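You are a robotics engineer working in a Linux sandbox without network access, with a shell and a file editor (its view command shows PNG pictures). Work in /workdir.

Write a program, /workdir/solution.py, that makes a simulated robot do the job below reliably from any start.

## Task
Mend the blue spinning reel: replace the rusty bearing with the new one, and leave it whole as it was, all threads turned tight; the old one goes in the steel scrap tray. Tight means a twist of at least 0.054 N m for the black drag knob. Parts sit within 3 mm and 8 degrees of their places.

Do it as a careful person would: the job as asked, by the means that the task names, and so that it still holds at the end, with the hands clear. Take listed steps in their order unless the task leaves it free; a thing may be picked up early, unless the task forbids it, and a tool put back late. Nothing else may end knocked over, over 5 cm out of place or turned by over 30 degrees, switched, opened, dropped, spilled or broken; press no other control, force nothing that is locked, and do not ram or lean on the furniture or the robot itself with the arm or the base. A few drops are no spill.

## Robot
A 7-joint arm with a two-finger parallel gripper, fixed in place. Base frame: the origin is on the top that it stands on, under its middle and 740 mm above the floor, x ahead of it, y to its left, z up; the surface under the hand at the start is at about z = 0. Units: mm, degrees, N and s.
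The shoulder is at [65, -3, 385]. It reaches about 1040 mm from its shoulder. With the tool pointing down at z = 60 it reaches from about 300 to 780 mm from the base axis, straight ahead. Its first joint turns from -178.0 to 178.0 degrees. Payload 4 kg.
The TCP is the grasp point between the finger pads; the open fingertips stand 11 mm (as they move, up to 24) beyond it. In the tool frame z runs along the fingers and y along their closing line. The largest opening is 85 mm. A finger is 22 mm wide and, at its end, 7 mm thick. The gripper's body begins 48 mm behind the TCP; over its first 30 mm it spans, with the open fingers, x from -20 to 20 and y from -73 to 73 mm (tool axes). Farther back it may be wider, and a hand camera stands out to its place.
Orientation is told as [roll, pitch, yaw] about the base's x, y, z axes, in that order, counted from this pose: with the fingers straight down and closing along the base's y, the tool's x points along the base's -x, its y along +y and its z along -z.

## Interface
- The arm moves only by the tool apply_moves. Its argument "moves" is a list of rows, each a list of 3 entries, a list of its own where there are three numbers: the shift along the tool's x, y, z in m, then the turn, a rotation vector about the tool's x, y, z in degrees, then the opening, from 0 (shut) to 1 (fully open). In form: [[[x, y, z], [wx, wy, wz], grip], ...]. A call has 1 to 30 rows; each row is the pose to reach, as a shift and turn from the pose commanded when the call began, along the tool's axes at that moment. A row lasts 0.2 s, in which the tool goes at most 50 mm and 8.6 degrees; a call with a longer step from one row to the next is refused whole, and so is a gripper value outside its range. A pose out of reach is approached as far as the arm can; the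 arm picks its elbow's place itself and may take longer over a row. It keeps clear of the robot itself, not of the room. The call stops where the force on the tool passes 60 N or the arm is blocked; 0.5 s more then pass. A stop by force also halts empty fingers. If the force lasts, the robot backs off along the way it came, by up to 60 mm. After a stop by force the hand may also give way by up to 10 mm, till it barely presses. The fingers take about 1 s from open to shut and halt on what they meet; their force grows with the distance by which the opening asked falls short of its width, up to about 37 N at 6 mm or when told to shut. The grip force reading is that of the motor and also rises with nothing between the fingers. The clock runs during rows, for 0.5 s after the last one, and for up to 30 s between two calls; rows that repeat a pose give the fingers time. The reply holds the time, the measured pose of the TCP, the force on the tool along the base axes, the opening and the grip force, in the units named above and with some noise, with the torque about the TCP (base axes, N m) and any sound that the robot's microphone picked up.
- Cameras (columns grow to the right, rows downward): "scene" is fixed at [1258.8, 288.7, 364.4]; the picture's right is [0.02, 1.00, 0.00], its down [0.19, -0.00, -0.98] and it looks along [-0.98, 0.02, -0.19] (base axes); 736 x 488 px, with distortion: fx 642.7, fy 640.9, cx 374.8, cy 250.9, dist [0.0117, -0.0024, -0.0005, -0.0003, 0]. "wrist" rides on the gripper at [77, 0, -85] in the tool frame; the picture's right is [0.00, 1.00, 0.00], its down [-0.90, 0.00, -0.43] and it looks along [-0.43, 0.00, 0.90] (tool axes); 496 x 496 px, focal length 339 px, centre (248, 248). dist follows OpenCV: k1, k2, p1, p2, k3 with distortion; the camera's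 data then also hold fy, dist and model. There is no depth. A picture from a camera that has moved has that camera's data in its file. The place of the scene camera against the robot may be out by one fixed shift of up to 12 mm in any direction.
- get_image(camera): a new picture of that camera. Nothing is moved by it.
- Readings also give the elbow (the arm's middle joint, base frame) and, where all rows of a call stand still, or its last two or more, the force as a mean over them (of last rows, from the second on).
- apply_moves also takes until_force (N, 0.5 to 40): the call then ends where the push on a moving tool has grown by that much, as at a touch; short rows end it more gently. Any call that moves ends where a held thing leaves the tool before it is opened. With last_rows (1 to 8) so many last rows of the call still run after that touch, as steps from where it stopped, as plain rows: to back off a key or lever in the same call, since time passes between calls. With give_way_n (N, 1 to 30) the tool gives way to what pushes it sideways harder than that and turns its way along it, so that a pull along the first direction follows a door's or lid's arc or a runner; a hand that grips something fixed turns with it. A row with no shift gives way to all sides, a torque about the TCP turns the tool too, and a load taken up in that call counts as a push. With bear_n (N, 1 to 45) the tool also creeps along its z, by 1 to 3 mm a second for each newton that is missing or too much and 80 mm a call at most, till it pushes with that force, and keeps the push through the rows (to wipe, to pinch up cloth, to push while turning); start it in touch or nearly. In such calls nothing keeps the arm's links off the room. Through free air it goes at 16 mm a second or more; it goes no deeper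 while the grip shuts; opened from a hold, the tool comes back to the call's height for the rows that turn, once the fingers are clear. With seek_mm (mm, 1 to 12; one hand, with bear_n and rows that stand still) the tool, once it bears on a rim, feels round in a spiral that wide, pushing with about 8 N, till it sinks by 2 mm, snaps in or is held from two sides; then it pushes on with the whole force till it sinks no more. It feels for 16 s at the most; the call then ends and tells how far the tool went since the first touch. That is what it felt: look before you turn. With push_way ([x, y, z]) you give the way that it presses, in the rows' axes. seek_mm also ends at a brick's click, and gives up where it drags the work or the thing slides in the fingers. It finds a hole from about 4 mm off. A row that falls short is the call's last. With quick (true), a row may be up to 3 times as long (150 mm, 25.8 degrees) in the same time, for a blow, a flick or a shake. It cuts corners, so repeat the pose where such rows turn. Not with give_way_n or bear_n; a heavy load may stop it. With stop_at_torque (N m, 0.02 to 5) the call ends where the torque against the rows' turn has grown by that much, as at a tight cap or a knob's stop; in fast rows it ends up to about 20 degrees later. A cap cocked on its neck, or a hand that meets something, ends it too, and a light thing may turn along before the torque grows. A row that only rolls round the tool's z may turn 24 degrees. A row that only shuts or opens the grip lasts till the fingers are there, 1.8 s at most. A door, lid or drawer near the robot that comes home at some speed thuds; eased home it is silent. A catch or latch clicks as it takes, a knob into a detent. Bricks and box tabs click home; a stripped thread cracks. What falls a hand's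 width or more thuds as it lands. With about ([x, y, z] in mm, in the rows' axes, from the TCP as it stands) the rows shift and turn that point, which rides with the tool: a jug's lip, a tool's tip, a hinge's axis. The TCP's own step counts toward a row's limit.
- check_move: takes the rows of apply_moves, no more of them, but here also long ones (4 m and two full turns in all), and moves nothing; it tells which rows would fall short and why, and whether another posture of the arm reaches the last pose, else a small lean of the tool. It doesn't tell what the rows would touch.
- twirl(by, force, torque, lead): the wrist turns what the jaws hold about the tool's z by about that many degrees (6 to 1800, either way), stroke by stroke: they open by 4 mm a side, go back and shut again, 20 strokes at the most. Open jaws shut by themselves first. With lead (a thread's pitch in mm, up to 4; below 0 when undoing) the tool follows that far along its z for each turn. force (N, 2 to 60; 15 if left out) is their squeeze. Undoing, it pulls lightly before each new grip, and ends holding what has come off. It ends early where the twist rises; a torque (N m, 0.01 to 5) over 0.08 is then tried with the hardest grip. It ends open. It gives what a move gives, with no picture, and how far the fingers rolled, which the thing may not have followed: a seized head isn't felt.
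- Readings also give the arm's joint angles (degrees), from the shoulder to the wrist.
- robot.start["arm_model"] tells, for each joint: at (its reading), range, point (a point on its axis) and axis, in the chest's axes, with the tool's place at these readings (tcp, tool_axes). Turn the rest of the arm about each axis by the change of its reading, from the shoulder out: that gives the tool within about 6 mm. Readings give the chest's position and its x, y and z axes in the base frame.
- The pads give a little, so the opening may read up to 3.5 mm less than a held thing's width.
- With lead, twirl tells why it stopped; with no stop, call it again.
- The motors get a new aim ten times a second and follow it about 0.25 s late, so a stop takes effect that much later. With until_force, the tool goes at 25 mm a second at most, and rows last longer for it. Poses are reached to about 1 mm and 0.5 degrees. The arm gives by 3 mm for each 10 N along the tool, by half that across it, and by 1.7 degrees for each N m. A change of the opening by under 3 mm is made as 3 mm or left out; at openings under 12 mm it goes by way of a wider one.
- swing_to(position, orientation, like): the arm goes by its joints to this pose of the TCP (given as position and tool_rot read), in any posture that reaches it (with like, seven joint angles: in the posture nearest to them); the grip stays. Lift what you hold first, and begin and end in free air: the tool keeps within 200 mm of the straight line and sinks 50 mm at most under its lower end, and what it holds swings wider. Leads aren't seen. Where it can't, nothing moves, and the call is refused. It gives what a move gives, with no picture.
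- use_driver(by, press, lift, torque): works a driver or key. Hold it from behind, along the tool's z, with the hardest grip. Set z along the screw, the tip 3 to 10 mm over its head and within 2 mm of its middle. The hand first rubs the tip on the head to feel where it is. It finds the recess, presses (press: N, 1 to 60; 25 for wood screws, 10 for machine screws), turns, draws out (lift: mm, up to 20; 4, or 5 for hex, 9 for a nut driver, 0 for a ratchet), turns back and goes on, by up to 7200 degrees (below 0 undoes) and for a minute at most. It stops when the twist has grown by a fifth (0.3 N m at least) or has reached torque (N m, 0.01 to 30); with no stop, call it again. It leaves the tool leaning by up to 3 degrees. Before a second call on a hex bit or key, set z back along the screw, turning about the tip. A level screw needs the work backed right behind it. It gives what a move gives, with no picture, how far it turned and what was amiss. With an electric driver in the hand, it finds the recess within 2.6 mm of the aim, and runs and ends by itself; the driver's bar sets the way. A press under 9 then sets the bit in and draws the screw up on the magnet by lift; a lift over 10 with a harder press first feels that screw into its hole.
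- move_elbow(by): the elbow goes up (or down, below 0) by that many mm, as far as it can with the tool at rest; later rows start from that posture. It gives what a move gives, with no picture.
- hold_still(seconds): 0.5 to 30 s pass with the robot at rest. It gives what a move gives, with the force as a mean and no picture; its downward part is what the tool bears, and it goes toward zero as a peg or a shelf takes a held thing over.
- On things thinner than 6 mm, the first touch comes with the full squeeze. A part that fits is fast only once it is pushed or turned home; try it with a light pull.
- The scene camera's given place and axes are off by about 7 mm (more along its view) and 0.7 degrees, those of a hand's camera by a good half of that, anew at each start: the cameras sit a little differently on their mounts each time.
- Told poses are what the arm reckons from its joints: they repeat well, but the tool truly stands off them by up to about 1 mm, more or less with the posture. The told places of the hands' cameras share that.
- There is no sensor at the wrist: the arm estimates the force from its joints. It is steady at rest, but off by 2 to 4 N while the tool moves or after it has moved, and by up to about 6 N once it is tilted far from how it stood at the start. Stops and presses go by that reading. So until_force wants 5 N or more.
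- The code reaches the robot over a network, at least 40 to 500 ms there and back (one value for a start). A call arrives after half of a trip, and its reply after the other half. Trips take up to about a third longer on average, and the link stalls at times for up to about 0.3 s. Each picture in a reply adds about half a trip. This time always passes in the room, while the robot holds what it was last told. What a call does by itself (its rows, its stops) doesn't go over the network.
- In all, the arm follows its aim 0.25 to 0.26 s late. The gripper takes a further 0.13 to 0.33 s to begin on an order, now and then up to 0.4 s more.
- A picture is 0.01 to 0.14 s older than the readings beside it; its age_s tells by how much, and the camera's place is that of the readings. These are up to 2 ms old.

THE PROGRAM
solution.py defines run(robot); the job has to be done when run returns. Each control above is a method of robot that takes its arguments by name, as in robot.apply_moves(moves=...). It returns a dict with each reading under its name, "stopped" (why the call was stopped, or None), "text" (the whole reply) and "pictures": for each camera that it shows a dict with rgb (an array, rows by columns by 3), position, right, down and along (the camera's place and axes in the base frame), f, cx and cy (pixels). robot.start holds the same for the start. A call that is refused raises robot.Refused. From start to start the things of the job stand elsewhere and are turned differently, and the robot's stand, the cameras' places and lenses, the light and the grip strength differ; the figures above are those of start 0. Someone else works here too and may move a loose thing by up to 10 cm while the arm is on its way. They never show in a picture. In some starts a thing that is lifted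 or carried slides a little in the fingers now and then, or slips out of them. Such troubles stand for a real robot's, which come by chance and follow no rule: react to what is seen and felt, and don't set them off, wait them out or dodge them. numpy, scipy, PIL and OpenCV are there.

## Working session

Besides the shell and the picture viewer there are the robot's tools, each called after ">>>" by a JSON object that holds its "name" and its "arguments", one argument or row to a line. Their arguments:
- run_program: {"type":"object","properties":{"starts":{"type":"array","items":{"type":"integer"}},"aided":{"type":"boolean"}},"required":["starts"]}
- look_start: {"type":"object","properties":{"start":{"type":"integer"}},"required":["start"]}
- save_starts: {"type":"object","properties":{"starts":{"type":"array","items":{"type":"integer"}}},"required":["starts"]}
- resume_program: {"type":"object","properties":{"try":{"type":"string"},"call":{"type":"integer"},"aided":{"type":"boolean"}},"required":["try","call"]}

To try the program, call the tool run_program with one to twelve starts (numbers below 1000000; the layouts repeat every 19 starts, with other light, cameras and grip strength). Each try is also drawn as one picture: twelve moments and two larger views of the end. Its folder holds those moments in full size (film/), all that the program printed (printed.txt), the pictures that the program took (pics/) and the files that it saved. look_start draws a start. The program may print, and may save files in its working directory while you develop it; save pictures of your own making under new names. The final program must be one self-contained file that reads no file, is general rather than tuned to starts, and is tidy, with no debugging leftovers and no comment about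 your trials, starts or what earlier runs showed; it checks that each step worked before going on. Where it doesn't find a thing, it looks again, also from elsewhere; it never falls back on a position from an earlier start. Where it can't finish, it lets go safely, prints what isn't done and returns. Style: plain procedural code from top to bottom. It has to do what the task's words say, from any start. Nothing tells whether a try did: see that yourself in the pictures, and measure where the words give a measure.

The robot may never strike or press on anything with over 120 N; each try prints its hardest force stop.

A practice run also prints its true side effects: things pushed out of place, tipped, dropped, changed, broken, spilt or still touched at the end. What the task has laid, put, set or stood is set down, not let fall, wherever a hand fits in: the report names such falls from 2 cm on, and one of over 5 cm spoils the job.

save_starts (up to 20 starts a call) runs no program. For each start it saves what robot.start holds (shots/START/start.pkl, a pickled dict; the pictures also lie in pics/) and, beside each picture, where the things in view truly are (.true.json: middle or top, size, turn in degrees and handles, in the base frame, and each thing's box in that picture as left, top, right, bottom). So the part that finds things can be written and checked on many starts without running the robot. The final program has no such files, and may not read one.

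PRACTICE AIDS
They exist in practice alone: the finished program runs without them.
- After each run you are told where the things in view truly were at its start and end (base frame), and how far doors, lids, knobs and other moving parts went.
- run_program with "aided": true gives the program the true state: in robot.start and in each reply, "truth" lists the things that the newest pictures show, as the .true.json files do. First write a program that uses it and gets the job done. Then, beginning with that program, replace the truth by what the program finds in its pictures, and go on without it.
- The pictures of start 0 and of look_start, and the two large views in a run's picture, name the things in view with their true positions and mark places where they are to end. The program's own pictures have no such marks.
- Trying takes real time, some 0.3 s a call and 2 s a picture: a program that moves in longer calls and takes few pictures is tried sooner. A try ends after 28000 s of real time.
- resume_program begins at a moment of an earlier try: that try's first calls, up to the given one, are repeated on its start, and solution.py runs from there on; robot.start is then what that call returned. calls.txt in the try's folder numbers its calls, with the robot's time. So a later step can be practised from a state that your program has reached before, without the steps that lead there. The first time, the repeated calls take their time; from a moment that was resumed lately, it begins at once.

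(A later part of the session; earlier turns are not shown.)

```bash
cd /workdir && cat src/b_vision.py
```

```text
# ---------------------------------------------------------------- pictures

def camera(picture, error=None):
    """Place and axes of a picture's camera, less the error of its mount."""
    error = picture["error"] if error is None else error
    axes = np.array([picture["right"], picture["down"], picture["along"]]).T
    return picture["position"] + axes @ error[:3], axes @ Rotation.from_rotvec(error[3:], degrees=True).as_matrix()


def project(picture, points, error=None):
    origin, axes = camera(picture, error)
    local = (np.asarray(points, float) - origin) @ axes
    return local[..., :2] / np.maximum(local[..., 2:], 1.0) * picture["f"] + (picture["cx"], picture["cy"])


def sight(picture, point):
    """The direction from a point to a picture's camera."""
    return (camera(picture)[0] - point) / math.dist(camera(picture)[0], point)


def in_sight(picture, point, z):
    """The point at height z that a picture shows where it shows another point."""
    return point + sight(picture, point) * (z - point[2]) / sight(picture, point)[2]


def grid(half, step):
    count = int(round(half / step))
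    return np.stack(np.meshgrid(*[np.arange(-count, count + 1) * step] * 2), axis=-1)


def flat_view(picture, centre, half, step, axes=np.eye(3)):
    """The picture laid onto a plane through centre: its colours, what of it is seen, its points."""
    points = centre + grid(half, step) @ axes[:, :2].T
    pixels = project(picture, points).astype(np.float32)
    colours = cv2.remap(picture["rgb"].astype(np.float32), pixels, None, cv2.INTER_LINEAR, cv2.BORDER_REPLICATE)
    seen = cv2.remap(picture["clear"], pixels, None, cv2.INTER_NEAREST) > 0
    return colours, seen, points


def tint(colours, name):
    """How much each pixel is of the named colour, from 0 to 1."""
    def ramp(value, low, high):
        return np.clip((value - low) / (high - low), 0, 1).astype(np.float32)

    red, green, blue = np.moveaxis(colours, -1, 0)
    total = red + green + blue + 30
    if name == "mat":
        return ramp(np.minimum(green - red, 2 * (green - blue)) / total, 0.05, 0.10)
    if name == "line":
        return ramp((green - np.maximum(red, 1.6 * blue)) / total, 0.05, 0.15)
    if name == "blue":
        return ramp((blue - np.maximum(red, green)) / total, 0.02, 0.14)
    if name == "rust":
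        return ramp((red - green) / total, 0.09, 0.18)
    if name == "brass":                                      # it glares white when it mirrors the light
        return np.maximum(ramp((np.minimum(red, green) - blue) / total, 0.10, 0.20), ramp(np.minimum(red, green), 225, 245))
    if name == "steel":
        return ramp(np.ptp(colours, axis=-1) / total, 0.10, 0.05)
    return ramp(colours.max(axis=-1), 110, 60) * (1 - tint(colours, "mat"))


def sweep(image, kernel):
    return cv2.filter2D(image.astype(np.float32), -1, kernel.astype(np.float32), borderType=cv2.BORDER_CONSTANT)


def mean_within(values, seen, region):
    """At each place, the mean of the seen values in a region round it; less where little is seen."""
    return sweep(values * seen, region) / np.maximum(sweep(seen, region), 0.6 * region.sum())


def peak(score, points):
    """The highest score and its place, refined between the grid's points."""
    row, column = np.unravel_index(np.argmax(score), score.shape)
    place = points[row, column].copy()
    if 0 < row < score.shape[0] - 1 and 0 < column < score.shape[1] - 1:
        for before, after in (((row - 1, column), (row + 1, column)), ((row, column - 1), (row, column + 1))):
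            bend = 2 * score[row, column] - score[before] - score[after]
            if bend > 1e-9:
                place += (points[after] - points[before]) * (score[after] - score[before]) / (4 * bend)
    return float(score[row, column]), place


def face_scores(picture, name, centre, reach, step, axes=np.eye(3)):
    """How well a part's face fits at each place near centre: by its circles and by its colour."""
    part = PARTS[name]
    colour, band, other_bands = part["tint"]
    size = other_bands[-1][1]
    colours, seen, points = flat_view(picture, centre, reach + size, step, axes)
    offsets = grid(size, step)
    radius = np.hypot(offsets[..., 0], offsets[..., 1])
    outward = np.exp(2j * np.arctan2(offsets[..., 1], offsets[..., 0]))

    pixel = np.linalg.norm(camera(picture)[0] - centre) / picture["f"]
    soft = cv2.GaussianBlur(np.log(colours + 25), (0, 0), max(0.6, (0.8 if name == "click gear" else 0.3) / step))
    slope = (cv2.Sobel(soft, -1, 1, 0) + 1j * cv2.Sobel(soft, -1, 0, 1)) / (8 * step)
    weak = (0.12 if name == "click gear" else 0.10) / max(pixel, 0.5)
    lines = (slope ** 2).sum(axis=-1) / ((np.abs(slope) ** 2).sum(axis=-1) + weak ** 2) * seen
    rings = [np.exp(-0.5 * ((radius - edge) / (0.6 * step + 0.2)) ** 2) for edge in part["edges"]]
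    kernel = sum(ring / ring.sum() * edge for ring, edge in zip(rings, np.sqrt(part["edges"])))
    kernel /= kernel.sum()

    def within(limits):
        return np.clip(np.minimum(radius - limits[0], limits[1] - radius) / step + 0.5, 0, 1)

    circles = 0.0
    if name == "drag knob" and pixel < 0.7:                  # the ticks of its scale run across the circles
        ticks = np.clip(1.2 - np.abs(radius - 14.9), 0, 1)
        kernel = 0.5 * kernel - ticks / ticks.sum()
    elif name == "drag knob":                                # from afar they make a band of edges that run any way
        circles = 0.5 * (mean_within(np.abs(lines), seen, within((13.5, 17.5)))
                         - mean_within(np.abs(lines), seen, within(other_bands[-1])))
    circles += sweep(lines.real, kernel * outward.real) + sweep(lines.imag, kernel * outward.imag)

    shade = tint(colours, colour)
    inside = mean_within(shade, seen, within(band))
    contrast = inside - mean_within(shade, seen, sum(within(other) for other in other_bands))
    inner = (slice(len(radius) // 2, -(len(radius) // 2)),) * 2
    return circles[inner], contrast[inner], points[inner]


def fit_face(pictures, name, centre, reach, rises=(0.0,), axes=np.eye(3), step=0.5):
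    """The place near centre at which a part's face fits all the pictures best, and its score."""
    best = (-np.inf, centre)
    for rise in rises:
        maps = [face_scores(picture, name, centre + rise * axes[:, 2], reach, step, axes) for picture in pictures]
        score = np.mean([circles + 0.5 * contrast for circles, contrast, _ in maps], axis=0)
        best = max(best, peak(score, maps[0][2]), key=lambda found: found[0])
    return best


def fit_distance(pictures, name, near, reach, rises, step=0.5):
    """As fit_face, but tries places that lie higher or lower along the first picture's line of sight."""
    fits = [fit_face(pictures, name, in_sight(pictures[0], near, near[2] + rise), reach, step=step) for rise in rises]
    return max(fits, key=lambda found: found[0])


def fin_direction(picture, face):
    """The direction of the knob's fin, from the run of its edges."""
    colours, _, _ = flat_view(picture, face + 7 * UP, 12, 0.3)
    soft = cv2.GaussianBlur(np.log(colours.mean(axis=-1) + 25), (0, 0), 1.5)
    slope = cv2.Sobel(soft, -1, 1, 0) + 1j * cv2.Sobel(soft, -1, 0, 1)
    middle = np.linalg.norm(grid(12, 0.3), axis=-1) < 8.5
    return float(np.degrees(np.angle((slope[middle] ** 2).sum())) / 2 + 90)


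def fit_outline(layers, points, step, size, yaws, allowed=True):
    """The pose (x, y, yaw) at which shapes fit colour maps best, and its score.

    Each layer is (map, seen, weight, shape, hole): the map's mean within shape, less hole.
    """
    offsets = grid(size, step)
    best = (-np.inf, None)
    for yaw in yaws:
        score = 0
        for values, seen, weight, shape, hole in layers:
            region = np.clip(0.5 - outside(offsets, placed(shape, (0, 0, yaw))) / step, 0, 1)
            if hole:
                region *= np.clip(0.5 + outside(offsets, placed(hole, (0, 0, yaw))) / step, 0, 1)
            score = score + weight * mean_within(values, seen, region)
        value, place = peak(np.where(allowed, score, -1.0), points)
        if value > best[0]:
            best = (value, np.array([place[0], place[1], yaw]))
    return best


def mat_middle(picture):
    """The middle of the largest patch of green mat in a picture, or None."""
    mat = tint(cv2.GaussianBlur(picture["rgb"].astype(np.float32), (0, 0), 1.5), "mat") > 0.7
    mat = cv2.morphologyEx((mat & (picture["clear"] > 0)).astype(np.uint8), cv2.MORPH_OPEN, np.ones((5, 5)))
    count, labels, stats, _ = cv2.connectedComponentsWithStats(mat)
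    if count < 2 or stats[1:, cv2.CC_STAT_AREA].max() < 1500:
        return None
    rows, columns = np.nonzero(labels == 1 + np.argmax(stats[1:, cv2.CC_STAT_AREA]))
    origin, axes = camera(picture)
    rays = np.stack([columns - picture["cx"], rows - picture["cy"], np.full(len(rows), picture["f"])], -1) @ axes.T
    rays = rays[rays[:, 2] < -0.05 * picture["f"]]
    if len(rays) < 1000:
        return None
    spots = origin + rays * (BOARD_TOP - origin[2]) / rays[:, 2:]
    return at_height(cv2.minAreaRect(spots[:, :2].astype(np.float32))[0], BOARD_TOP)


def fit_board(picture, near):
    colours, seen, points = flat_view(picture, at_height(near, BOARD_TOP), 420, 4)
    mat = tint(colours, "mat")
    layers = [(mat, seen, 1, box(BOARD_HALF, -3), box(BOARD_HALF, -27)),
              (mat, seen, -1, box(BOARD_HALF, 21), box(BOARD_HALF, -3))]
    _, pose = fit_outline(layers, points, 4, 290, range(0, 180, 6))
    return fit_outline(layers, points, 4, 290, pose[2] + np.arange(-4, 4.1, 1))


def fit_reel(picture, near):
    """The reel's pose from its grey stand, its blue leg and the black cap of its post."""
    def layer(z, colour):
        colours, seen, points = flat_view(picture, at_height(near, z), 330, 3)
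        return tint(colours, colour), seen, points

    mat, seen, points = layer(STAND_TOP, "mat")
    blue, dark = layer(95, "blue")[:2], layer(133, "dark")[:2]
    leg, cap = (-55, 0, 0, 18, 0, 4), (-95, 0, 0, 0, 0, 11)
    layers = [(mat, seen, 1.0, (*STAND[:5], 24), STAND), (mat, seen, -1.0, STAND, (*STAND[:3], 62, 33, 10)),
              (*blue, 0.5, leg, None), (*blue, -0.5, (-55, 0, 0, 18, 24, 0), (-55, 0, 0, 20, 11, 0)),
              (*dark, 0.4, cap, None), (*dark, -0.4, (*cap[:5], 24), (*cap[:5], 16)),
              (*layer(122, "mat")[:2], -0.5, disc(20), None)]
    _, pose = fit_outline(layers, points, 3, 160, range(0, 360, 6))
    return fit_outline(layers, points, 3, 160, pose[2] + np.arange(-4, 4.1, 1))


def hidden(picture, points, balls):
    """Which points the balls hide from the picture's camera, or nearly hide."""
    origin = camera(picture)[0]
    rays = (points - origin) / np.linalg.norm(points - origin, axis=-1, keepdims=True)
    covered = np.zeros(points.shape[:-1], bool)
    for *centre, radius in balls:
        distance = np.linalg.norm(centre - origin)
        covered |= rays @ (centre - origin) > np.sqrt(max(distance ** 2 - (radius + 2) ** 2, 0))
    return covered


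def fit_tray(picture, near, reach):
    """The tray: a steel-coloured box with none of that colour round it."""
    colours, seen, points = flat_view(picture, at_height(near, TRAY_TOP - 7), reach + 75, 2.5)
    steel = tint(colours, "steel")
    seen &= ~hidden(picture, points, np.r_[reel_balls(), part_balls(skip=("rusty bearing",))])
    seen &= outside(points, placed(STAND, S.reel)) > 3
    allowed = (outside(points, placed(box(BOARD_HALF), S.board)) < 90) & (outside(points, placed(STAND, S.reel)) > 25)
    allowed &= (outside(points, placed(LEAFLET_SHAPES[0], S.reel)) > 15) & (outside(points, (*near[:2], 0, 0, 0, reach)) < 0)
    layers = [(steel, seen, 1, box(TRAY_HALF, -3, 8), None),
              (1 - steel, seen, 1, box(TRAY_HALF, 18, 12), box(TRAY_HALF, 5, 10))]
    score, pose = fit_outline(layers, points, 2.5, 85, range(0, 180, 10), allowed)
    return score - 1, pose
```

```bash
cd /workdir && cat src/c_motion.py
```

```text
# ---------------------------------------------------------------- the hand and what is in its way

def hand_axes(yaw, lean=0.0):
    """Tool axes for fingers that point down; a positive lean tips them toward the camera's side."""
    return Rotation.from_euler("ZY", [yaw, lean], degrees=True).as_matrix() @ np.diag([-1.0, 1.0, -1.0])


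def tip_reach(width):
    """How far the fingertips stand beyond the TCP at an opening."""
    return float(np.interp(width, [20, 38, 50, 60, 72, 85], [24.4, 23.1, 21.3, 19.3, 15.8, 11.0]))


def hand_boxes(opening, tip):
    """Boxes round the half of the hand on the side of the tool's y: the limits of x, y and z of each.

    They are the fingertip, finger, linkage, knuckles, body, plug, camera, its bracket and the wrist.
    """
    half = opening / 2
    return np.array([(-11, 11, half, half + 7, tip - 7, tip), (-12, 12, half, half + 14, tip - 42, tip - 7),
                     (-20, 20, 0, half + 32, -48, tip - 42), (-20, 20, 0, 73, -95, -48), (-38, 38, 0, 40, -143, -90),
                     (-56, -30, 0, 20, -143, -83), (64, 102, 0, 26, -143, -76), (0, 80, 0, 46, -175, -143),
                     (-48, 48, 0, 48, -340, -143)]).reshape(-1, 3, 2)


def reel_balls():
    return np.zeros((0, 4)) if S.reel is None else rods_as_balls(REEL_RODS, S.reel)


def part_balls(skip=()):
    balls = [(*place + PARTS[name]["height"] / 2 * UP, np.hypot(PARTS[name]["radius"], PARTS[name]["height"] / 2))
             for name, place in S.places.items() if name not in skip]
    return np.reshape(balls + S.blocked, (-1, 4))


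def tray_balls():
    if S.tray is None:
        return np.zeros((0, 4))
    corners = [(x * (TRAY_HALF[0] - 1), y * (TRAY_HALF[1] - 1)) for x, y in ((1, 1), (1, -1), (-1, -1), (-1, 1), (1, 1))]
    return rods_as_balls([(4, [(x, y, z) for x, y in corners]) for z in (TRAY_TOP - 10, TRAY_TOP + 1)], S.tray)


def obstacles(skip=()):
    return np.r_[reel_balls(), tray_balls(), part_balls(skip)]


def supports():
    """The flat tops that a part may lie on, the highest first."""
    tray = [] if S.tray is None else [placed((*box(TRAY_HALF, -3, 8), TRAY_FLOOR), S.tray)]
    return [placed(STAND, S.reel), *tray, placed((*box(BOARD_HALF), BOARD_TOP), S.board), (*disc(5000), 0.0)]


def reachable(position, axes):
    """Whether the arm, with its elbow up, is long enough for a pose and need not bend its wrist too far."""
    upper_arm, forearm, hand = S.links
    to_wrist = position - hand * axes[:, 2] - S.shoulder
    distance = np.linalg.norm(to_wrist)
    if not 300 < distance < upper_arm + forearm - 9:
        return False
    droop = np.arccos((distance ** 2 + forearm ** 2 - upper_arm ** 2) / (2 * distance * forearm))
    slope = np.arcsin(to_wrist[2] / distance) - droop
    return (np.cos(slope) * heading(bearing_of(to_wrist)) + np.sin(slope) * UP) @ axes[:, 2] > np.cos(np.radians(111))


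def travel_height():
    return TRAVEL_Z + (22 if S.held and S.held.name == "spool" else 0)


def way_in(position, yaw, lean):
    """The two places by which the hand comes to a pose: upright over everything, and leaning behind the pose."""
    way = hand_axes(yaw, lean)[:, 2]
    entry = position - way * min(110, (position[2] - travel_height()) / way[2])
    return within_reach(at_height(entry, travel_height())), entry


def clearance(poses, boxes, balls):
    """The least distance of the hand from anything, in a list of poses (position, axes)."""
    corners = np.array([corner for limits in boxes for corner in itertools.product(*limits)])
    corners = np.r_[corners, corners * (1, -1, 1), corners * (1, 0, 1)]
    points = np.concatenate([position + corners @ axes.T for position, axes in poses])
    least = 50.0
    for top in supports():
        low = points[:, 2] < top[6] + 0.7
        if low.any():
            least = min(least, outside(points[low], top).min() * 4)
    for shape in LEAFLET_SHAPES:
        least = min(least, np.maximum(outside(points, placed(shape, S.reel)), points[:, 2] - shape[6]).min())
    for position, axes in poses:
        if least > 0:
            local = (balls[:, :3] - position) @ axes
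            local[:, 1] = np.abs(local[:, 1])
            apart = np.maximum(np.maximum(boxes[..., 0] - local[:, None], local[:, None] - boxes[..., 1]), 0)
            least = min(least, (np.linalg.norm(apart, axis=-1) - balls[:, 3:]).min())
    return least


def wrist_angle(position, yaw):
    """How far a yaw at a position is from the middle of the wrist's range."""
    return wrap(yaw - bearing_of(position - S.shoulder) - 180)


def unwound(position, yaw):
    """The same yaw, counted so that turning to it stays within the wrist's range."""
    return bearing_of(position - S.shoulder) + 180 + wrist_angle(position, yaw)


def between_pads(slant, depth=3.0):
    """Where a part's middle sits between pads that slant against it: how far off their middle, how deep.

    The pads' lowest corner is then depth under the part's middle, and nearly under it if they slant much.
    """
    angle = np.radians(abs(slant))
    behind = min(11.0, 2.4 / np.tan(2 * angle + 1e-6))
    return (np.sign(slant) * (behind * np.cos(angle) + depth * np.sin(angle) - 11),
            depth * np.cos(angle) - behind * np.sin(angle))


def choose_pose(point, width, opening, options, skip=()):
    """The best clear way to have a point between the pads; options are (cost, yaw, lean, slide, bite)."""
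    tip = tip_reach(width)
    boxes, balls = hand_boxes(opening, tip), obstacles(skip)
    options = [(cost + 0.04 * abs(unwound(point, yaw) - S.yaw) + 4 * max(0, abs(wrist_angle(point, yaw)) - 142), yaw, *rest)
               for cost, yaw, *rest in options if abs(wrist_angle(point, yaw)) < 166]
    best, best_cost = None, np.inf
    for cost, yaw, lean, slide, bite in sorted(options):
        if cost >= best_cost:
            break
        axes = hand_axes(yaw, lean)
        offset = -axes @ (slide, 0, tip - bite)
        if not reachable(point + offset, axes) or clearance([(point + offset, axes)], boxes, balls) <= 0:
            continue
        top, entry = way_in(point + offset, yaw, lean)
        poses = [(position, axes) for position in np.linspace(point + offset, entry, 5)]
        poses += [(entry + share * (top - entry), hand_axes(yaw, (1 - share) * lean)) for share in (0.25, 0.5, 0.75, 1)]
        room = clearance(poses, boxes, balls)
        cost += 2 * max(0, 15 - room) + 8 * max(0, 5 - room)
        if room > 0 and cost < best_cost and all(reachable(*pose) for pose in poses):
            best_cost = cost
            best = SimpleNamespace(offset=offset, yaw=yaw, lean=lean, slide=slide, bite=bite, room=room, cost=cost)
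    return best


# ---------------------------------------------------------------- moving

def take_in(reply, as_aim=False):
    """Keep a reply's readings; after a stop, the pose that it tells is the commanded one."""
    S.reply = reply
    S.position = np.array(reply["position"], float)
    S.axes = Rotation.from_euler("xyz", reply["tool_rot"], degrees=True).as_matrix() @ hand_axes(0)
    if as_aim or reply["stopped"]:
        S.aim, S.aim_axes = S.position.copy(), S.axes
        S.yaw += wrap(bearing_of(S.axes[:, 1]) - 90 - S.yaw)
        S.lean = float(np.degrees(np.arcsin(S.axes[2, 0])))
    if S.held and S.grip == 0 and reply["width"] < S.held.width - 3:
        S.lost, S.held = S.held.name, None
        S.last_seen[S.lost] = at_height(S.position, BOARD_TOP)
        raise Setback(f"the {S.lost} slipped out of the fingers")
    return reply


def send(poses, **options):
    """One call through a list of (position, axes); tells whether it was stopped."""
    rows, turn = [], np.zeros(3)
    for position, axes in poses:
        before, turn = turn, Rotation.from_matrix(S.aim_axes.T @ axes).as_rotvec(degrees=True)
        if np.linalg.norm(turn - before) > 180:              # keep counting on past half a turn
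            turn *= 1 - 360 / np.linalg.norm(turn)
        rows.append([(S.aim_axes.T @ (position - S.aim) / 1000).tolist(), turn.tolist(), S.grip])
    reply = S.robot.apply_moves(moves=rows, **options)
    S.aim, S.aim_axes = poses[-1]
    return bool(take_in(reply)["stopped"])


def follow(way, **options):
    """Go through rows of x, y, z, yaw and lean; tells whether it was stopped."""
    for first in range(0, len(way), 30):
        rows = way[first:first + 30]
        S.yaw, S.lean = rows[-1][3:]
        if send([(row[:3], hand_axes(*row[3:])) for row in rows], **options):
            return True
    return False


def glide(position, yaw=None, lean=None, step=35.0, turn=7.5, **options):
    """Go straight to a pose by step mm and turn degrees a row; tells whether it was stopped."""
    start = np.array([*S.aim, S.yaw, S.lean])
    end = np.array([*position, S.yaw if yaw is None else yaw, S.lean if lean is None else lean])
    count = int(np.ceil(max(np.linalg.norm((end - start)[:3]) / step, np.linalg.norm((end - start)[3:]) / turn, 1)))
    return follow(np.linspace(start, end, count + 1)[1:], **options)


def move(position, yaw=None, lean=None, step=35.0):
    """Go to a pose through free air, and make sure that the hand is there."""
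    yaw, lean = S.yaw if yaw is None else yaw, S.lean if lean is None else lean
    for _ in range(3):
        if glide(position, yaw, lean, step):
            raise Setback("the hand met something on its way")
        miss = np.linalg.norm(S.position - position)
        askew = Rotation.from_matrix(S.axes.T @ hand_axes(yaw, lean)).magnitude()
        if miss < 1.4 and askew < np.radians(0.6):
            return
        take_in(S.reply, as_aim=True)
    if miss > 4 or askew > np.radians(2):
        raise Setback("the arm does not reach its aim")


def feel(distance, force=6.0, step=4.0, way=None):
    """Go along the fingers, or another way, till a touch; tells how much of the distance is left."""
    way = hand_axes(S.yaw, S.lean)[:, 2] if way is None else way
    start, end = S.position, S.aim + distance * way
    stopped = glide(end, step=step, until_force=force)
    return abs(distance) - abs((S.position - start) @ way) if stopped else 0.0


def set_grip(opening):
    S.grip = opening / 85
    send([(S.aim, S.aim_axes)])
    return S.reply["width"]


def withdraw():
    """Back out the way the hand came in, till it and what it holds are over everything."""
    if S.entry is not None and S.aim[2] < S.entry[2] - 3:
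        move(S.entry, step=25)
    S.entry = None
    if S.aim[2] < travel_height() - 3:
        move(within_reach(at_height(S.aim, travel_height())), lean=0.0, step=25)


def raise_elbow():
    """The elbow wanders sideways as the hand turns to and fro; bring it back up."""
    if abs(S.reply["joint angles"][2]) > 55:
        take_in(S.robot.move_elbow(by=250), as_aim=True)


def within_reach(position, lean_axes=hand_axes(0)):
    """The position, drawn in toward the robot as far as the arm needs."""
    inward = -heading(bearing_of(position - S.shoulder))
    for shift in range(0, 400, 5):
        if reachable(position + shift * inward, lean_axes):
            return position + shift * inward
    return position


def travel(position, yaw, lean=0.0):
    """Go over everything to a pose that is itself over everything."""
    withdraw()
    raise_elbow()
    if abs(S.lean) > 2:
        move(within_reach(S.aim), lean=0.0)
    if S.held:                                               # parts come to and from the shaft over the reel's open side
        near, far = sorted((at_height(end, 0) - at_height(S.reel, 0) for end in (S.aim, position)), key=np.linalg.norm)
        angle = wrap(bearing_of(far) - S.reel[2] + 45)
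        if np.linalg.norm(near) < 30 < np.linalg.norm(far) and abs(angle) > 60:
            move(at_height(S.reel, S.aim[2]) + 90 * heading(S.reel[2] - 45 + np.sign(angle) * 50))
    move(within_reach(position) if lean else position, unwound(position, yaw), 0.0)
    if lean:
        move(position, lean=lean)


def come_before(position, yaw, lean, distance, opening=None):
    """Bring the hand to where it has a distance left to go along its fingers to a pose."""
    top, entry = way_in(position, yaw, lean)
    travel(top, yaw)
    if opening:
        set_grip(opening)
    if lean or np.linalg.norm((top - entry)[:2]) > 3:
        move(entry, lean=lean, step=25)
        S.entry = entry
    move(position - distance * hand_axes(yaw, lean)[:, 2], step=25)


def unwind_arm(near):
    """Bring the arm into its plain posture, elbow up and wrist mid-range, high over a place."""
    yaw = unwound(near, bearing_of(near - S.shoulder) + 180)
    high = within_reach(at_height(near, 420))
    move(within_reach(at_height(S.aim, max(S.aim[2], 400))), lean=0.0)
    try:
        reply = S.robot.swing_to(position=high.tolist(), orientation=[0.0, 0.0, wrap(yaw)],
                                 like=[yaw - 180, 30.0, 0.0, 70.0, 0.0, 80.0, 0.0])
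        S.yaw = yaw
        take_in(reply, as_aim=True)
    except S.robot.Refused:
        move(S.aim, unwound(S.aim, yaw))
    move(high, yaw, 0.0)
```

```bash
cd /workdir && cat src/d_look.py
```

```text
# ---------------------------------------------------------------- looking for things

def prepared(picture, on_hand=True):
    """A picture with its camera's error, and a mask of where the fingers leave it clear."""
    clear = np.ones(picture["rgb"].shape[:2], np.uint8)
    if on_hand:
        half, tip = S.reply["width"] / 2, tip_reach(S.reply["width"])
        picture = dict(picture, error=S.camera_error)
        for side in (-1, 1):
            for outline in ([(11, half, tip), (11, half + 14, tip), (11, half + 14, tip - 38), (11, half, tip - 38),
                             (-11, half, tip - 38), (-11, half, tip)],
                            [(20, half + 4, tip - 36), (20, half + 32, tip - 40), (20, 73, -55), (20, 4, -55)]):
                corners = project(picture, S.position + (np.array(outline) * (1, side, 1)) @ S.axes.T)
                cv2.fillConvexPoly(clear, cv2.convexHull(np.round(corners).astype(np.int32)), 0)
        clear[440:] = 0
    return dict(picture, clear=clear, error=S.camera_error if on_hand else np.zeros(6))


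def snap(name="wrist"):
    picture = prepared(S.robot.get_image(camera=name)["pictures"][name], name == "wrist")
    keep(picture)  #D
    return picture


def view_pose(point, z, yaw, slant):
    """Where the TCP stands, at height z, when the camera sees a point at a slant from the vertical."""
    return at_height(point + (77 - (z + 85 - point[2]) * np.tan(np.radians(slant))) * heading(yaw), z)


def look_at(point, slant=12.0, z=TRAVEL_Z, unlike=()):
    """A picture of a point from above, past the reel, and from a side unlike those of other pictures."""
    z = max(z, travel_height())
    rim = point + 18 * np.array([heading(angle) for angle in range(0, 360, 90)])
    options, reel = [], reel_balls()
    for yaw, lean in itertools.product(S.yaw + np.arange(-180, 180, 20), (0, 20)):
        axes = hand_axes(yaw, lean)
        position = within_reach(view_pose(point, z, yaw, slant) + 0.5 * lean * (heading(yaw) * -3 + UP), axes)
        along = axes @ (-0.43, 0, 0.903)
        view = dict(position=position + axes @ (77, 0, -85), right=axes[:, 1], down=np.cross(along, axes[:, 1]),
                    along=along, f=340, cx=248, cy=248, error=np.zeros(6))
        pixels = project(view, rim)
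        alike = sum(max(0, max(0.35, slant / 38) - math.dist(sight(view, point), sight(other, point))) for other in unlike)
        cost = (0.1 * abs(unwound(position, yaw) - S.yaw) + lean + 300 * alike
                + 100 * hidden(view, rim, reel).mean()
                + max(0, 35 - pixels.min(), pixels[:, 0].max() - 460, pixels[:, 1].max() - 275))
        if abs(wrist_angle(position, yaw)) < 140:
            options.append((cost, yaw, lean, position))
    for _, yaw, lean, position in sorted(options, key=lambda option: option[0]):
        if S.reel is None or clearance([(position, hand_axes(yaw, lean))], hand_boxes(85, 28), reel) > 8:
            travel(position, yaw, lean)
            return snap()
    raise Setback("there is no room to look from")


def find_board():
    """Find the board and the reel on it, from high above."""
    guesses = [mat_middle(snap("scene")), mat_middle(snap())]
    guesses = [guess for guess in guesses if guess is not None and 250 < np.linalg.norm(guess[:2]) < 950]
    guesses += [S.shoulder * (1, 1, 0) + 520 * heading(angle) for angle in (0, 40, -40, 80, -80, 120, -120)]
    for guess in guesses:
        unwind_arm(guess)
        middle = mat_middle(snap())
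        if middle is not None and find_reel(middle):
            return
    raise GiveUp("the reel was not found")


def find_reel(near):
    pictures = []
    for _ in range(3):
        pictures.append(look_at(at_height(near, BOARD_TOP), 12, 400, pictures))
        board_score, board = fit_board(pictures[-1], near)
        reel_score, reel = fit_reel(pictures[-1], board if board_score > 0.5 else near)
        dbg("board", board_score, board, "reel", reel_score, reel)  #D
        if board_score > 0.55 and reel_score > 0.85:
            S.board, S.reel = board, reel
            return True
        near = board if board_score > 0.4 else near
    return False


def calibrate_camera():
    """Find the shaft and the error of the camera's mount, by seeing the knob from several sides."""
    face = at_height(S.reel, PARTS["drag knob"]["seat"] + PARTS["drag knob"]["face"])
    middle = unwound(face, bearing_of(face - S.shoulder) + 180)
    views = []
    for turn, z, slant in ((0, 330, 18), (100, 245, 26), (0, 245, 2), (0, 245, 26), (-100, 245, 26)):
        travel(view_pose(face, z, middle + turn, slant), middle + turn)
        picture = snap()
        score, found = fit_distance([picture], "drag knob", face, 14 if views else 30, range(-18, 19) if views else [0])
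        dbg("cal", score, found)  #D
        if score > 0.5:
            face = found if not views else face
            views.append((picture, found, 0.5 * bool(views)))
    if len(views) < 4:
        raise Setback("the drag knob was not seen on the reel")

    def misses(x):
        """How far each view's knob is from where it should be: in pixels, and by its size in distance."""
        true = at_height(x[6:], face[2])
        across = [project(picture, true, x[:6]) - project(picture, found) for picture, found, _ in views]
        along = [weight * (math.dist(camera(picture, x[:6])[0], true) - math.dist(camera(picture)[0], found))
                 for picture, found, weight in views]
        return np.concatenate([*across, along, x[:3] / 4, x[3:6] / 0.3])

    fit = least_squares(misses, np.r_[np.zeros(6), face[:2]], loss="soft_l1")
    dbg("calibrated", fit.x, fit.fun)  #D
    if np.abs(fit.fun[:-6]).max() > 4:
        raise Setback("the views of the drag knob disagree")
    S.camera_error = fit.x[:6]
    S.reel[:2] = fit.x[6:]


def tour():
    """Places to look at so as to see all of the board and the table round it."""
    spots = [(130, -80), (130, 50), (-20, -115), (-165, -70), (-165, 50), (-20, 85), (240, -10), (-270, 0)]
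    return [at_height(placed((u, v, 0), S.reel), BOARD_TOP) for u, v in spots]


def find_tray():
    """Look for the tray where it was last, then all round; a second look from above confirms it."""
    pictures = []
    for spot in ([] if S.tray is None else [at_height(S.tray, BOARD_TOP)]) + 2 * tour():
        pictures.append(look_at(spot, 10, 300, pictures[-8:-7]))
        score, pose = fit_tray(pictures[-1], spot, 200)
        dbg("tray", score, pose)  #D
        if score > 0.5 and np.linalg.norm(pose[:2] - spot[:2]) > 40:
            score, pose = fit_tray(look_at(at_height(pose, BOARD_TOP), 8, 300), pose, 60)
            dbg("tray again", score, pose)  #D
        if score > 0.55:
            S.tray = pose
            return
    raise GiveUp("the scrap tray was not found")


def likely_places(picture, name, near):
    """Where in a picture a loose part may lie, the likeliest first."""
    part = PARTS[name]
    circles, contrast, points = face_scores(picture, name, at_height(near, BOARD_TOP + part["face"]), 190, 1.0)
    score = np.minimum(circles, 0.6) + 0.6 * contrast
    colours, seen, _ = flat_view(picture, at_height(near, BOARD_TOP + part["face"]), 190, 1.0)
    shade = tint(colours, "line" if name == "spool" else part["tint"][0])
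    radius = np.linalg.norm(grid(2 * part["radius"], 1.0), axis=-1) / part["radius"]
    patch = mean_within(shade, seen, radius < 0.9) - 2 * mean_within(shade, seen, (radius > 1.5) & (radius < 2))
    score = np.maximum(score, np.minimum(0.3 + 1.5 * patch, 0.6) + 0.02 * patch)   # a patch may be the part aslant
    off_limits = hidden(picture, points[::2, ::2], reel_balls())
    off_limits |= outside(points[::2, ::2], placed(LEAFLET_SHAPES[0], S.reel)) < -10
    off_limits |= outside(points[::2, ::2], placed(box(BOARD_HALF), S.board)) > 130
    score *= ~off_limits.repeat(2, axis=0).repeat(2, axis=1)[:len(score), :len(score)]
    for ball in part_balls(skip=(name,)):
        score[gap_to(points, [ball]) < 0] *= 0.8
    places = []
    while len(places) < 3 and score.max() > 0.45:
        value, place = peak(score, points)
        dbg("  likely", name, value, place)  #D
        places.append(place)
        score[np.linalg.norm(points - place, axis=-1) < part["radius"] + 12] = 0
    return places


def is_part(pictures, name, face, axes):
    """Whether a fitted face is the part's: its circles in every picture, its colour in one at least."""
    maps = [face_scores(picture, name, face, 0.5, 0.5, axes) for picture in pictures]
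    circles, contrast = [m[0][1, 1] for m in maps], [m[1][1, 1] for m in maps]
    dbg("  is_part", name, face, axes[:, 2], np.array(circles), np.array(contrast))  #D
    if name == "drag knob":                                  # its scale marks it even on the dark stand
        return min(circles) > 0.25 and np.mean(circles) > (0.42 if max(contrast) > 0.25 else 0.52)
    return min(circles) > 0.18 and np.mean(circles) > 0.3 and max(contrast) > 0.25


def lie_of(pictures, face, tilt=0.0, toward=0.0):
    """How a part lies: the middle and the axes of its face, and the pictures that show this."""
    return SimpleNamespace(face=face, tilt=tilt, toward=toward, axes=tilted(tilt, toward), pictures=pictures)


def flat_lie(pictures, name, near):
    """The best fit of a part that lies flat, on the top that it is nearest to, and its score."""
    score, face = fit_distance(pictures, name, near, 5, range(-20, 29, 2), 0.7)
    heights = [top[6] + PARTS[name]["face"] for top in supports() if outside(face, top) < 3]
    z = next((z for z in heights if -4 < z - face[2] < 7), face[2] + 1.5)
    _, face = fit_face(pictures, name, in_sight(pictures[0], face, z), 3)
    dbg("  flat", name, score, face)  #D
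    return score, lie_of(pictures, face)


def slanted_lie(pictures, name, near):
    """The best fit of a part that lies aslant, in the two pictures that face it most, and its score."""
    def fit_at(centre, reach, rises, tilt, toward, step):
        axes = tilted(tilt, toward)
        facing = sorted(pictures, key=lambda picture: -sight(picture, centre) @ axes[:, 2])[:2]
        score, face = fit_face(facing, name, centre, reach, rises, axes, step)
        return score, lie_of(facing, face, tilt, toward)

    fits = [fit_at(in_sight(pictures[0], near, z), 8, (0,), tilt, toward, 1.0)
            for tilt, toward, z in itertools.product((20, 40, 60), range(0, 360, 30), range(8, 50, 4))]
    for spread in (10, 4):
        _, lie = max(fits, key=lambda found: found[0])
        fits = [fit_at(lie.face, 3, (-1.5, 0, 1.5), lie.tilt + spread * a, lie.toward + spread * b, 0.7)
                for a, b in itertools.product((-1, 0, 1), (-2, -1, 0, 1, 2))]
    score, lie = max(fits, key=lambda found: found[0])
    dbg("  slanted", name, score, lie.face, lie.tilt, lie.toward)  #D
    return score, lie


def toppled_spool(picture, near):
    """How the spool lies if it is on its side, from the band of its line beside its steel skirt; else None."""
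    part = PARTS["spool"]
    floor = next(top[6] for top in supports() if outside(near, top) < 0)
    colours, seen, points = flat_view(picture, at_height(near, floor + part["radius"] + 14), 75, 1.0)
    line, band, skirt = tint(colours, "line"), (10, 0, 0, 7, 24, 0), (-12, 0, 0, 10, 22, 0)
    layers = [(line, seen, 1, band, None), (line, seen, -1, (*band[:5], 6), band),
              (tint(colours, "steel"), seen, 0.5, skirt, None)]
    _, pose = fit_outline(layers, points, 1.0, 42, range(0, 360, 8))
    score, pose = fit_outline(layers, points, 1.0, 42, pose[2] + np.arange(-5, 5.1, 1))
    dbg("  toppled", score, pose)  #D
    face = at_height(pose, floor + part["radius"] - 1) + (part["face"] - part["height"] / 2) * heading(pose[2])
    return lie_of([picture], face, 90.0, pose[2]) if score > 1.0 else None


def examine(name, place, picture):
    """Look at a likely place from more sides; tells how the part lies there, or None if it is not there."""
    pictures = [picture, look_at(place, 24, unlike=[picture])]
    score, lie = flat_lie(pictures, name, place)
    flat = is_part(pictures, name, lie.face, lie.axes)
    if flat and (score > 0.8 or name == "spool"):
        return lie
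    if name == "spool":
        return toppled_spool(look_at(place, 0), place)
    for _ in range(2):
        pictures.append(look_at(place, 30, unlike=pictures[1:]))
    slanted_score, slanted = slanted_lie(pictures, name, place)
    flat_score, _ = fit_face(slanted.pictures, name, lie.face, 3, (-2, 0, 2), step=0.7)
    dbg("  flat again", flat_score)  #D
    if slanted.tilt > 12 and slanted_score > max(flat_score + 0.12, 0.6):
        return slanted if is_part(slanted.pictures, name, slanted.face, slanted.axes) else None
    return lie if flat else None


def find_part(name):
    """Look for a loose part where it was last, then all round; tells how it lies."""
    pictures, tried = [], []
    for spot in ([S.last_seen[name]] if name in S.last_seen else []) + 2 * tour():
        pictures.append(look_at(spot, 2, unlike=pictures[-8:-7]))
        for place in likely_places(pictures[-1], name, spot):
            if sum(np.linalg.norm(place - other) < 12 for other in tried) >= 2:
                continue
            tried.append(place)
            lie = examine(name, place, pictures[-1])
            if lie:
                middle = lie.face - (PARTS[name]["face"] - PARTS[name]["height"] / 2) * lie.axes[:, 2]
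                S.places[name] = S.last_seen[name] = middle - PARTS[name]["height"] / 2 * UP
                return lie
    S.places.pop(name, None)
    return None


def see_again(name, lie):
    """Make sure that a part still lies where it did, if the camera has a view of its face, and refine its place."""
    picture = snap()
    in_view = sight(picture, lie.face) @ lie.axes[:, 2] > 0.7 and not hidden(picture, lie.face, reel_balls() + (0, 0, 0, 5))
    if in_view and lie.tilt < 90:
        _, face = fit_face([picture], name, lie.face, 5, axes=lie.axes)
        dbg("  again", face - lie.face)  #D
        if not is_part([picture, lie.pictures[-1]], name, face, lie.axes):
            raise Setback(f"the {name} is no longer where it was")
        lie.face, lie.pictures = face, [*lie.pictures, picture]


def working_yaw():
    """The yaw at which the fingers close along the reel, between the arms of its rotor."""
    shaft = at_height(S.reel, 0)
    yaws = [S.reel[2] + 90, S.reel[2] - 90]
    return unwound(shaft, yaws[0] if abs(wrist_angle(shaft, yaws[0])) < 125 else yaws[1])


def top_part():
    return S.stack[-1] if S.stack else "collar"


def top_face():
    """The middle of the face of the top part on the shaft."""
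    return at_height(S.reel, PARTS[top_part()]["seat"] + PARTS[top_part()]["face"] + S.rise)


def sight_shaft(yaw):
    """Look at the top part on the shaft and take the shaft's place from it; None if it is not there."""
    name, face = top_part(), top_face()
    travel(view_pose(face, TRAVEL_Z, yaw, 18), yaw)
    picture = snap()
    _, face = fit_face([picture], name, face, 14)
    if not is_part([picture], name, face, np.eye(3)) and not is_part([snap()], name, face, np.eye(3)):
        return None
    S.reel[:2] = face[:2]
    return picture


def find_shaft(yaw):
    """As sight_shaft, but looks for the reel anew if it is not where it was."""
    picture = sight_shaft(yaw)
    if picture is None and find_reel(S.reel):
        picture = sight_shaft(yaw)
    if picture is None:
        raise Setback(f"the {top_part()} was not seen on the reel")
    return picture


def height_on_shaft(name, below):
    """How far a part is over its seat, from two views; None if the part below it is the top one."""
    face = at_height(S.reel, PARTS[name]["seat"] + PARTS[name]["face"])
    pictures, yaw = [], S.yaw if abs(wrist_angle(face, S.yaw)) < 130 else working_yaw()
    for slant in (24, -2):
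        travel(view_pose(face, TRAVEL_Z + 10, yaw, slant), yaw)
        pictures.append(snap())
    score, found = fit_face(pictures, name, face, 5, np.arange(-6, SHAFT_TOP + 6 - PARTS[name]["seat"], 1.0))
    rival, _ = fit_face(pictures, below, at_height(face, PARTS[below]["seat"] + PARTS[below]["face"]), 5)
    dbg("height on shaft", name, found - face, score, rival)  #D
    return found[2] - face[2] if score > rival and is_part(pictures, name, found, np.eye(3)) else None


def offset_in_hand(picture):
    """Where the held part's axis is from the TCP, or None if it does not sit square in the fingers."""
    name = S.held.name
    centre = S.position + (PARTS[name]["face"] - S.held.drop) * UP
    score, face = fit_face([dict(picture, clear=np.ones_like(picture["clear"]))], name, centre, 7)
    offset = at_height(face - centre, 0)
    dbg("in hand", name, score, S.axes.T @ offset)  #D
    return offset if score > 0.3 else None
```

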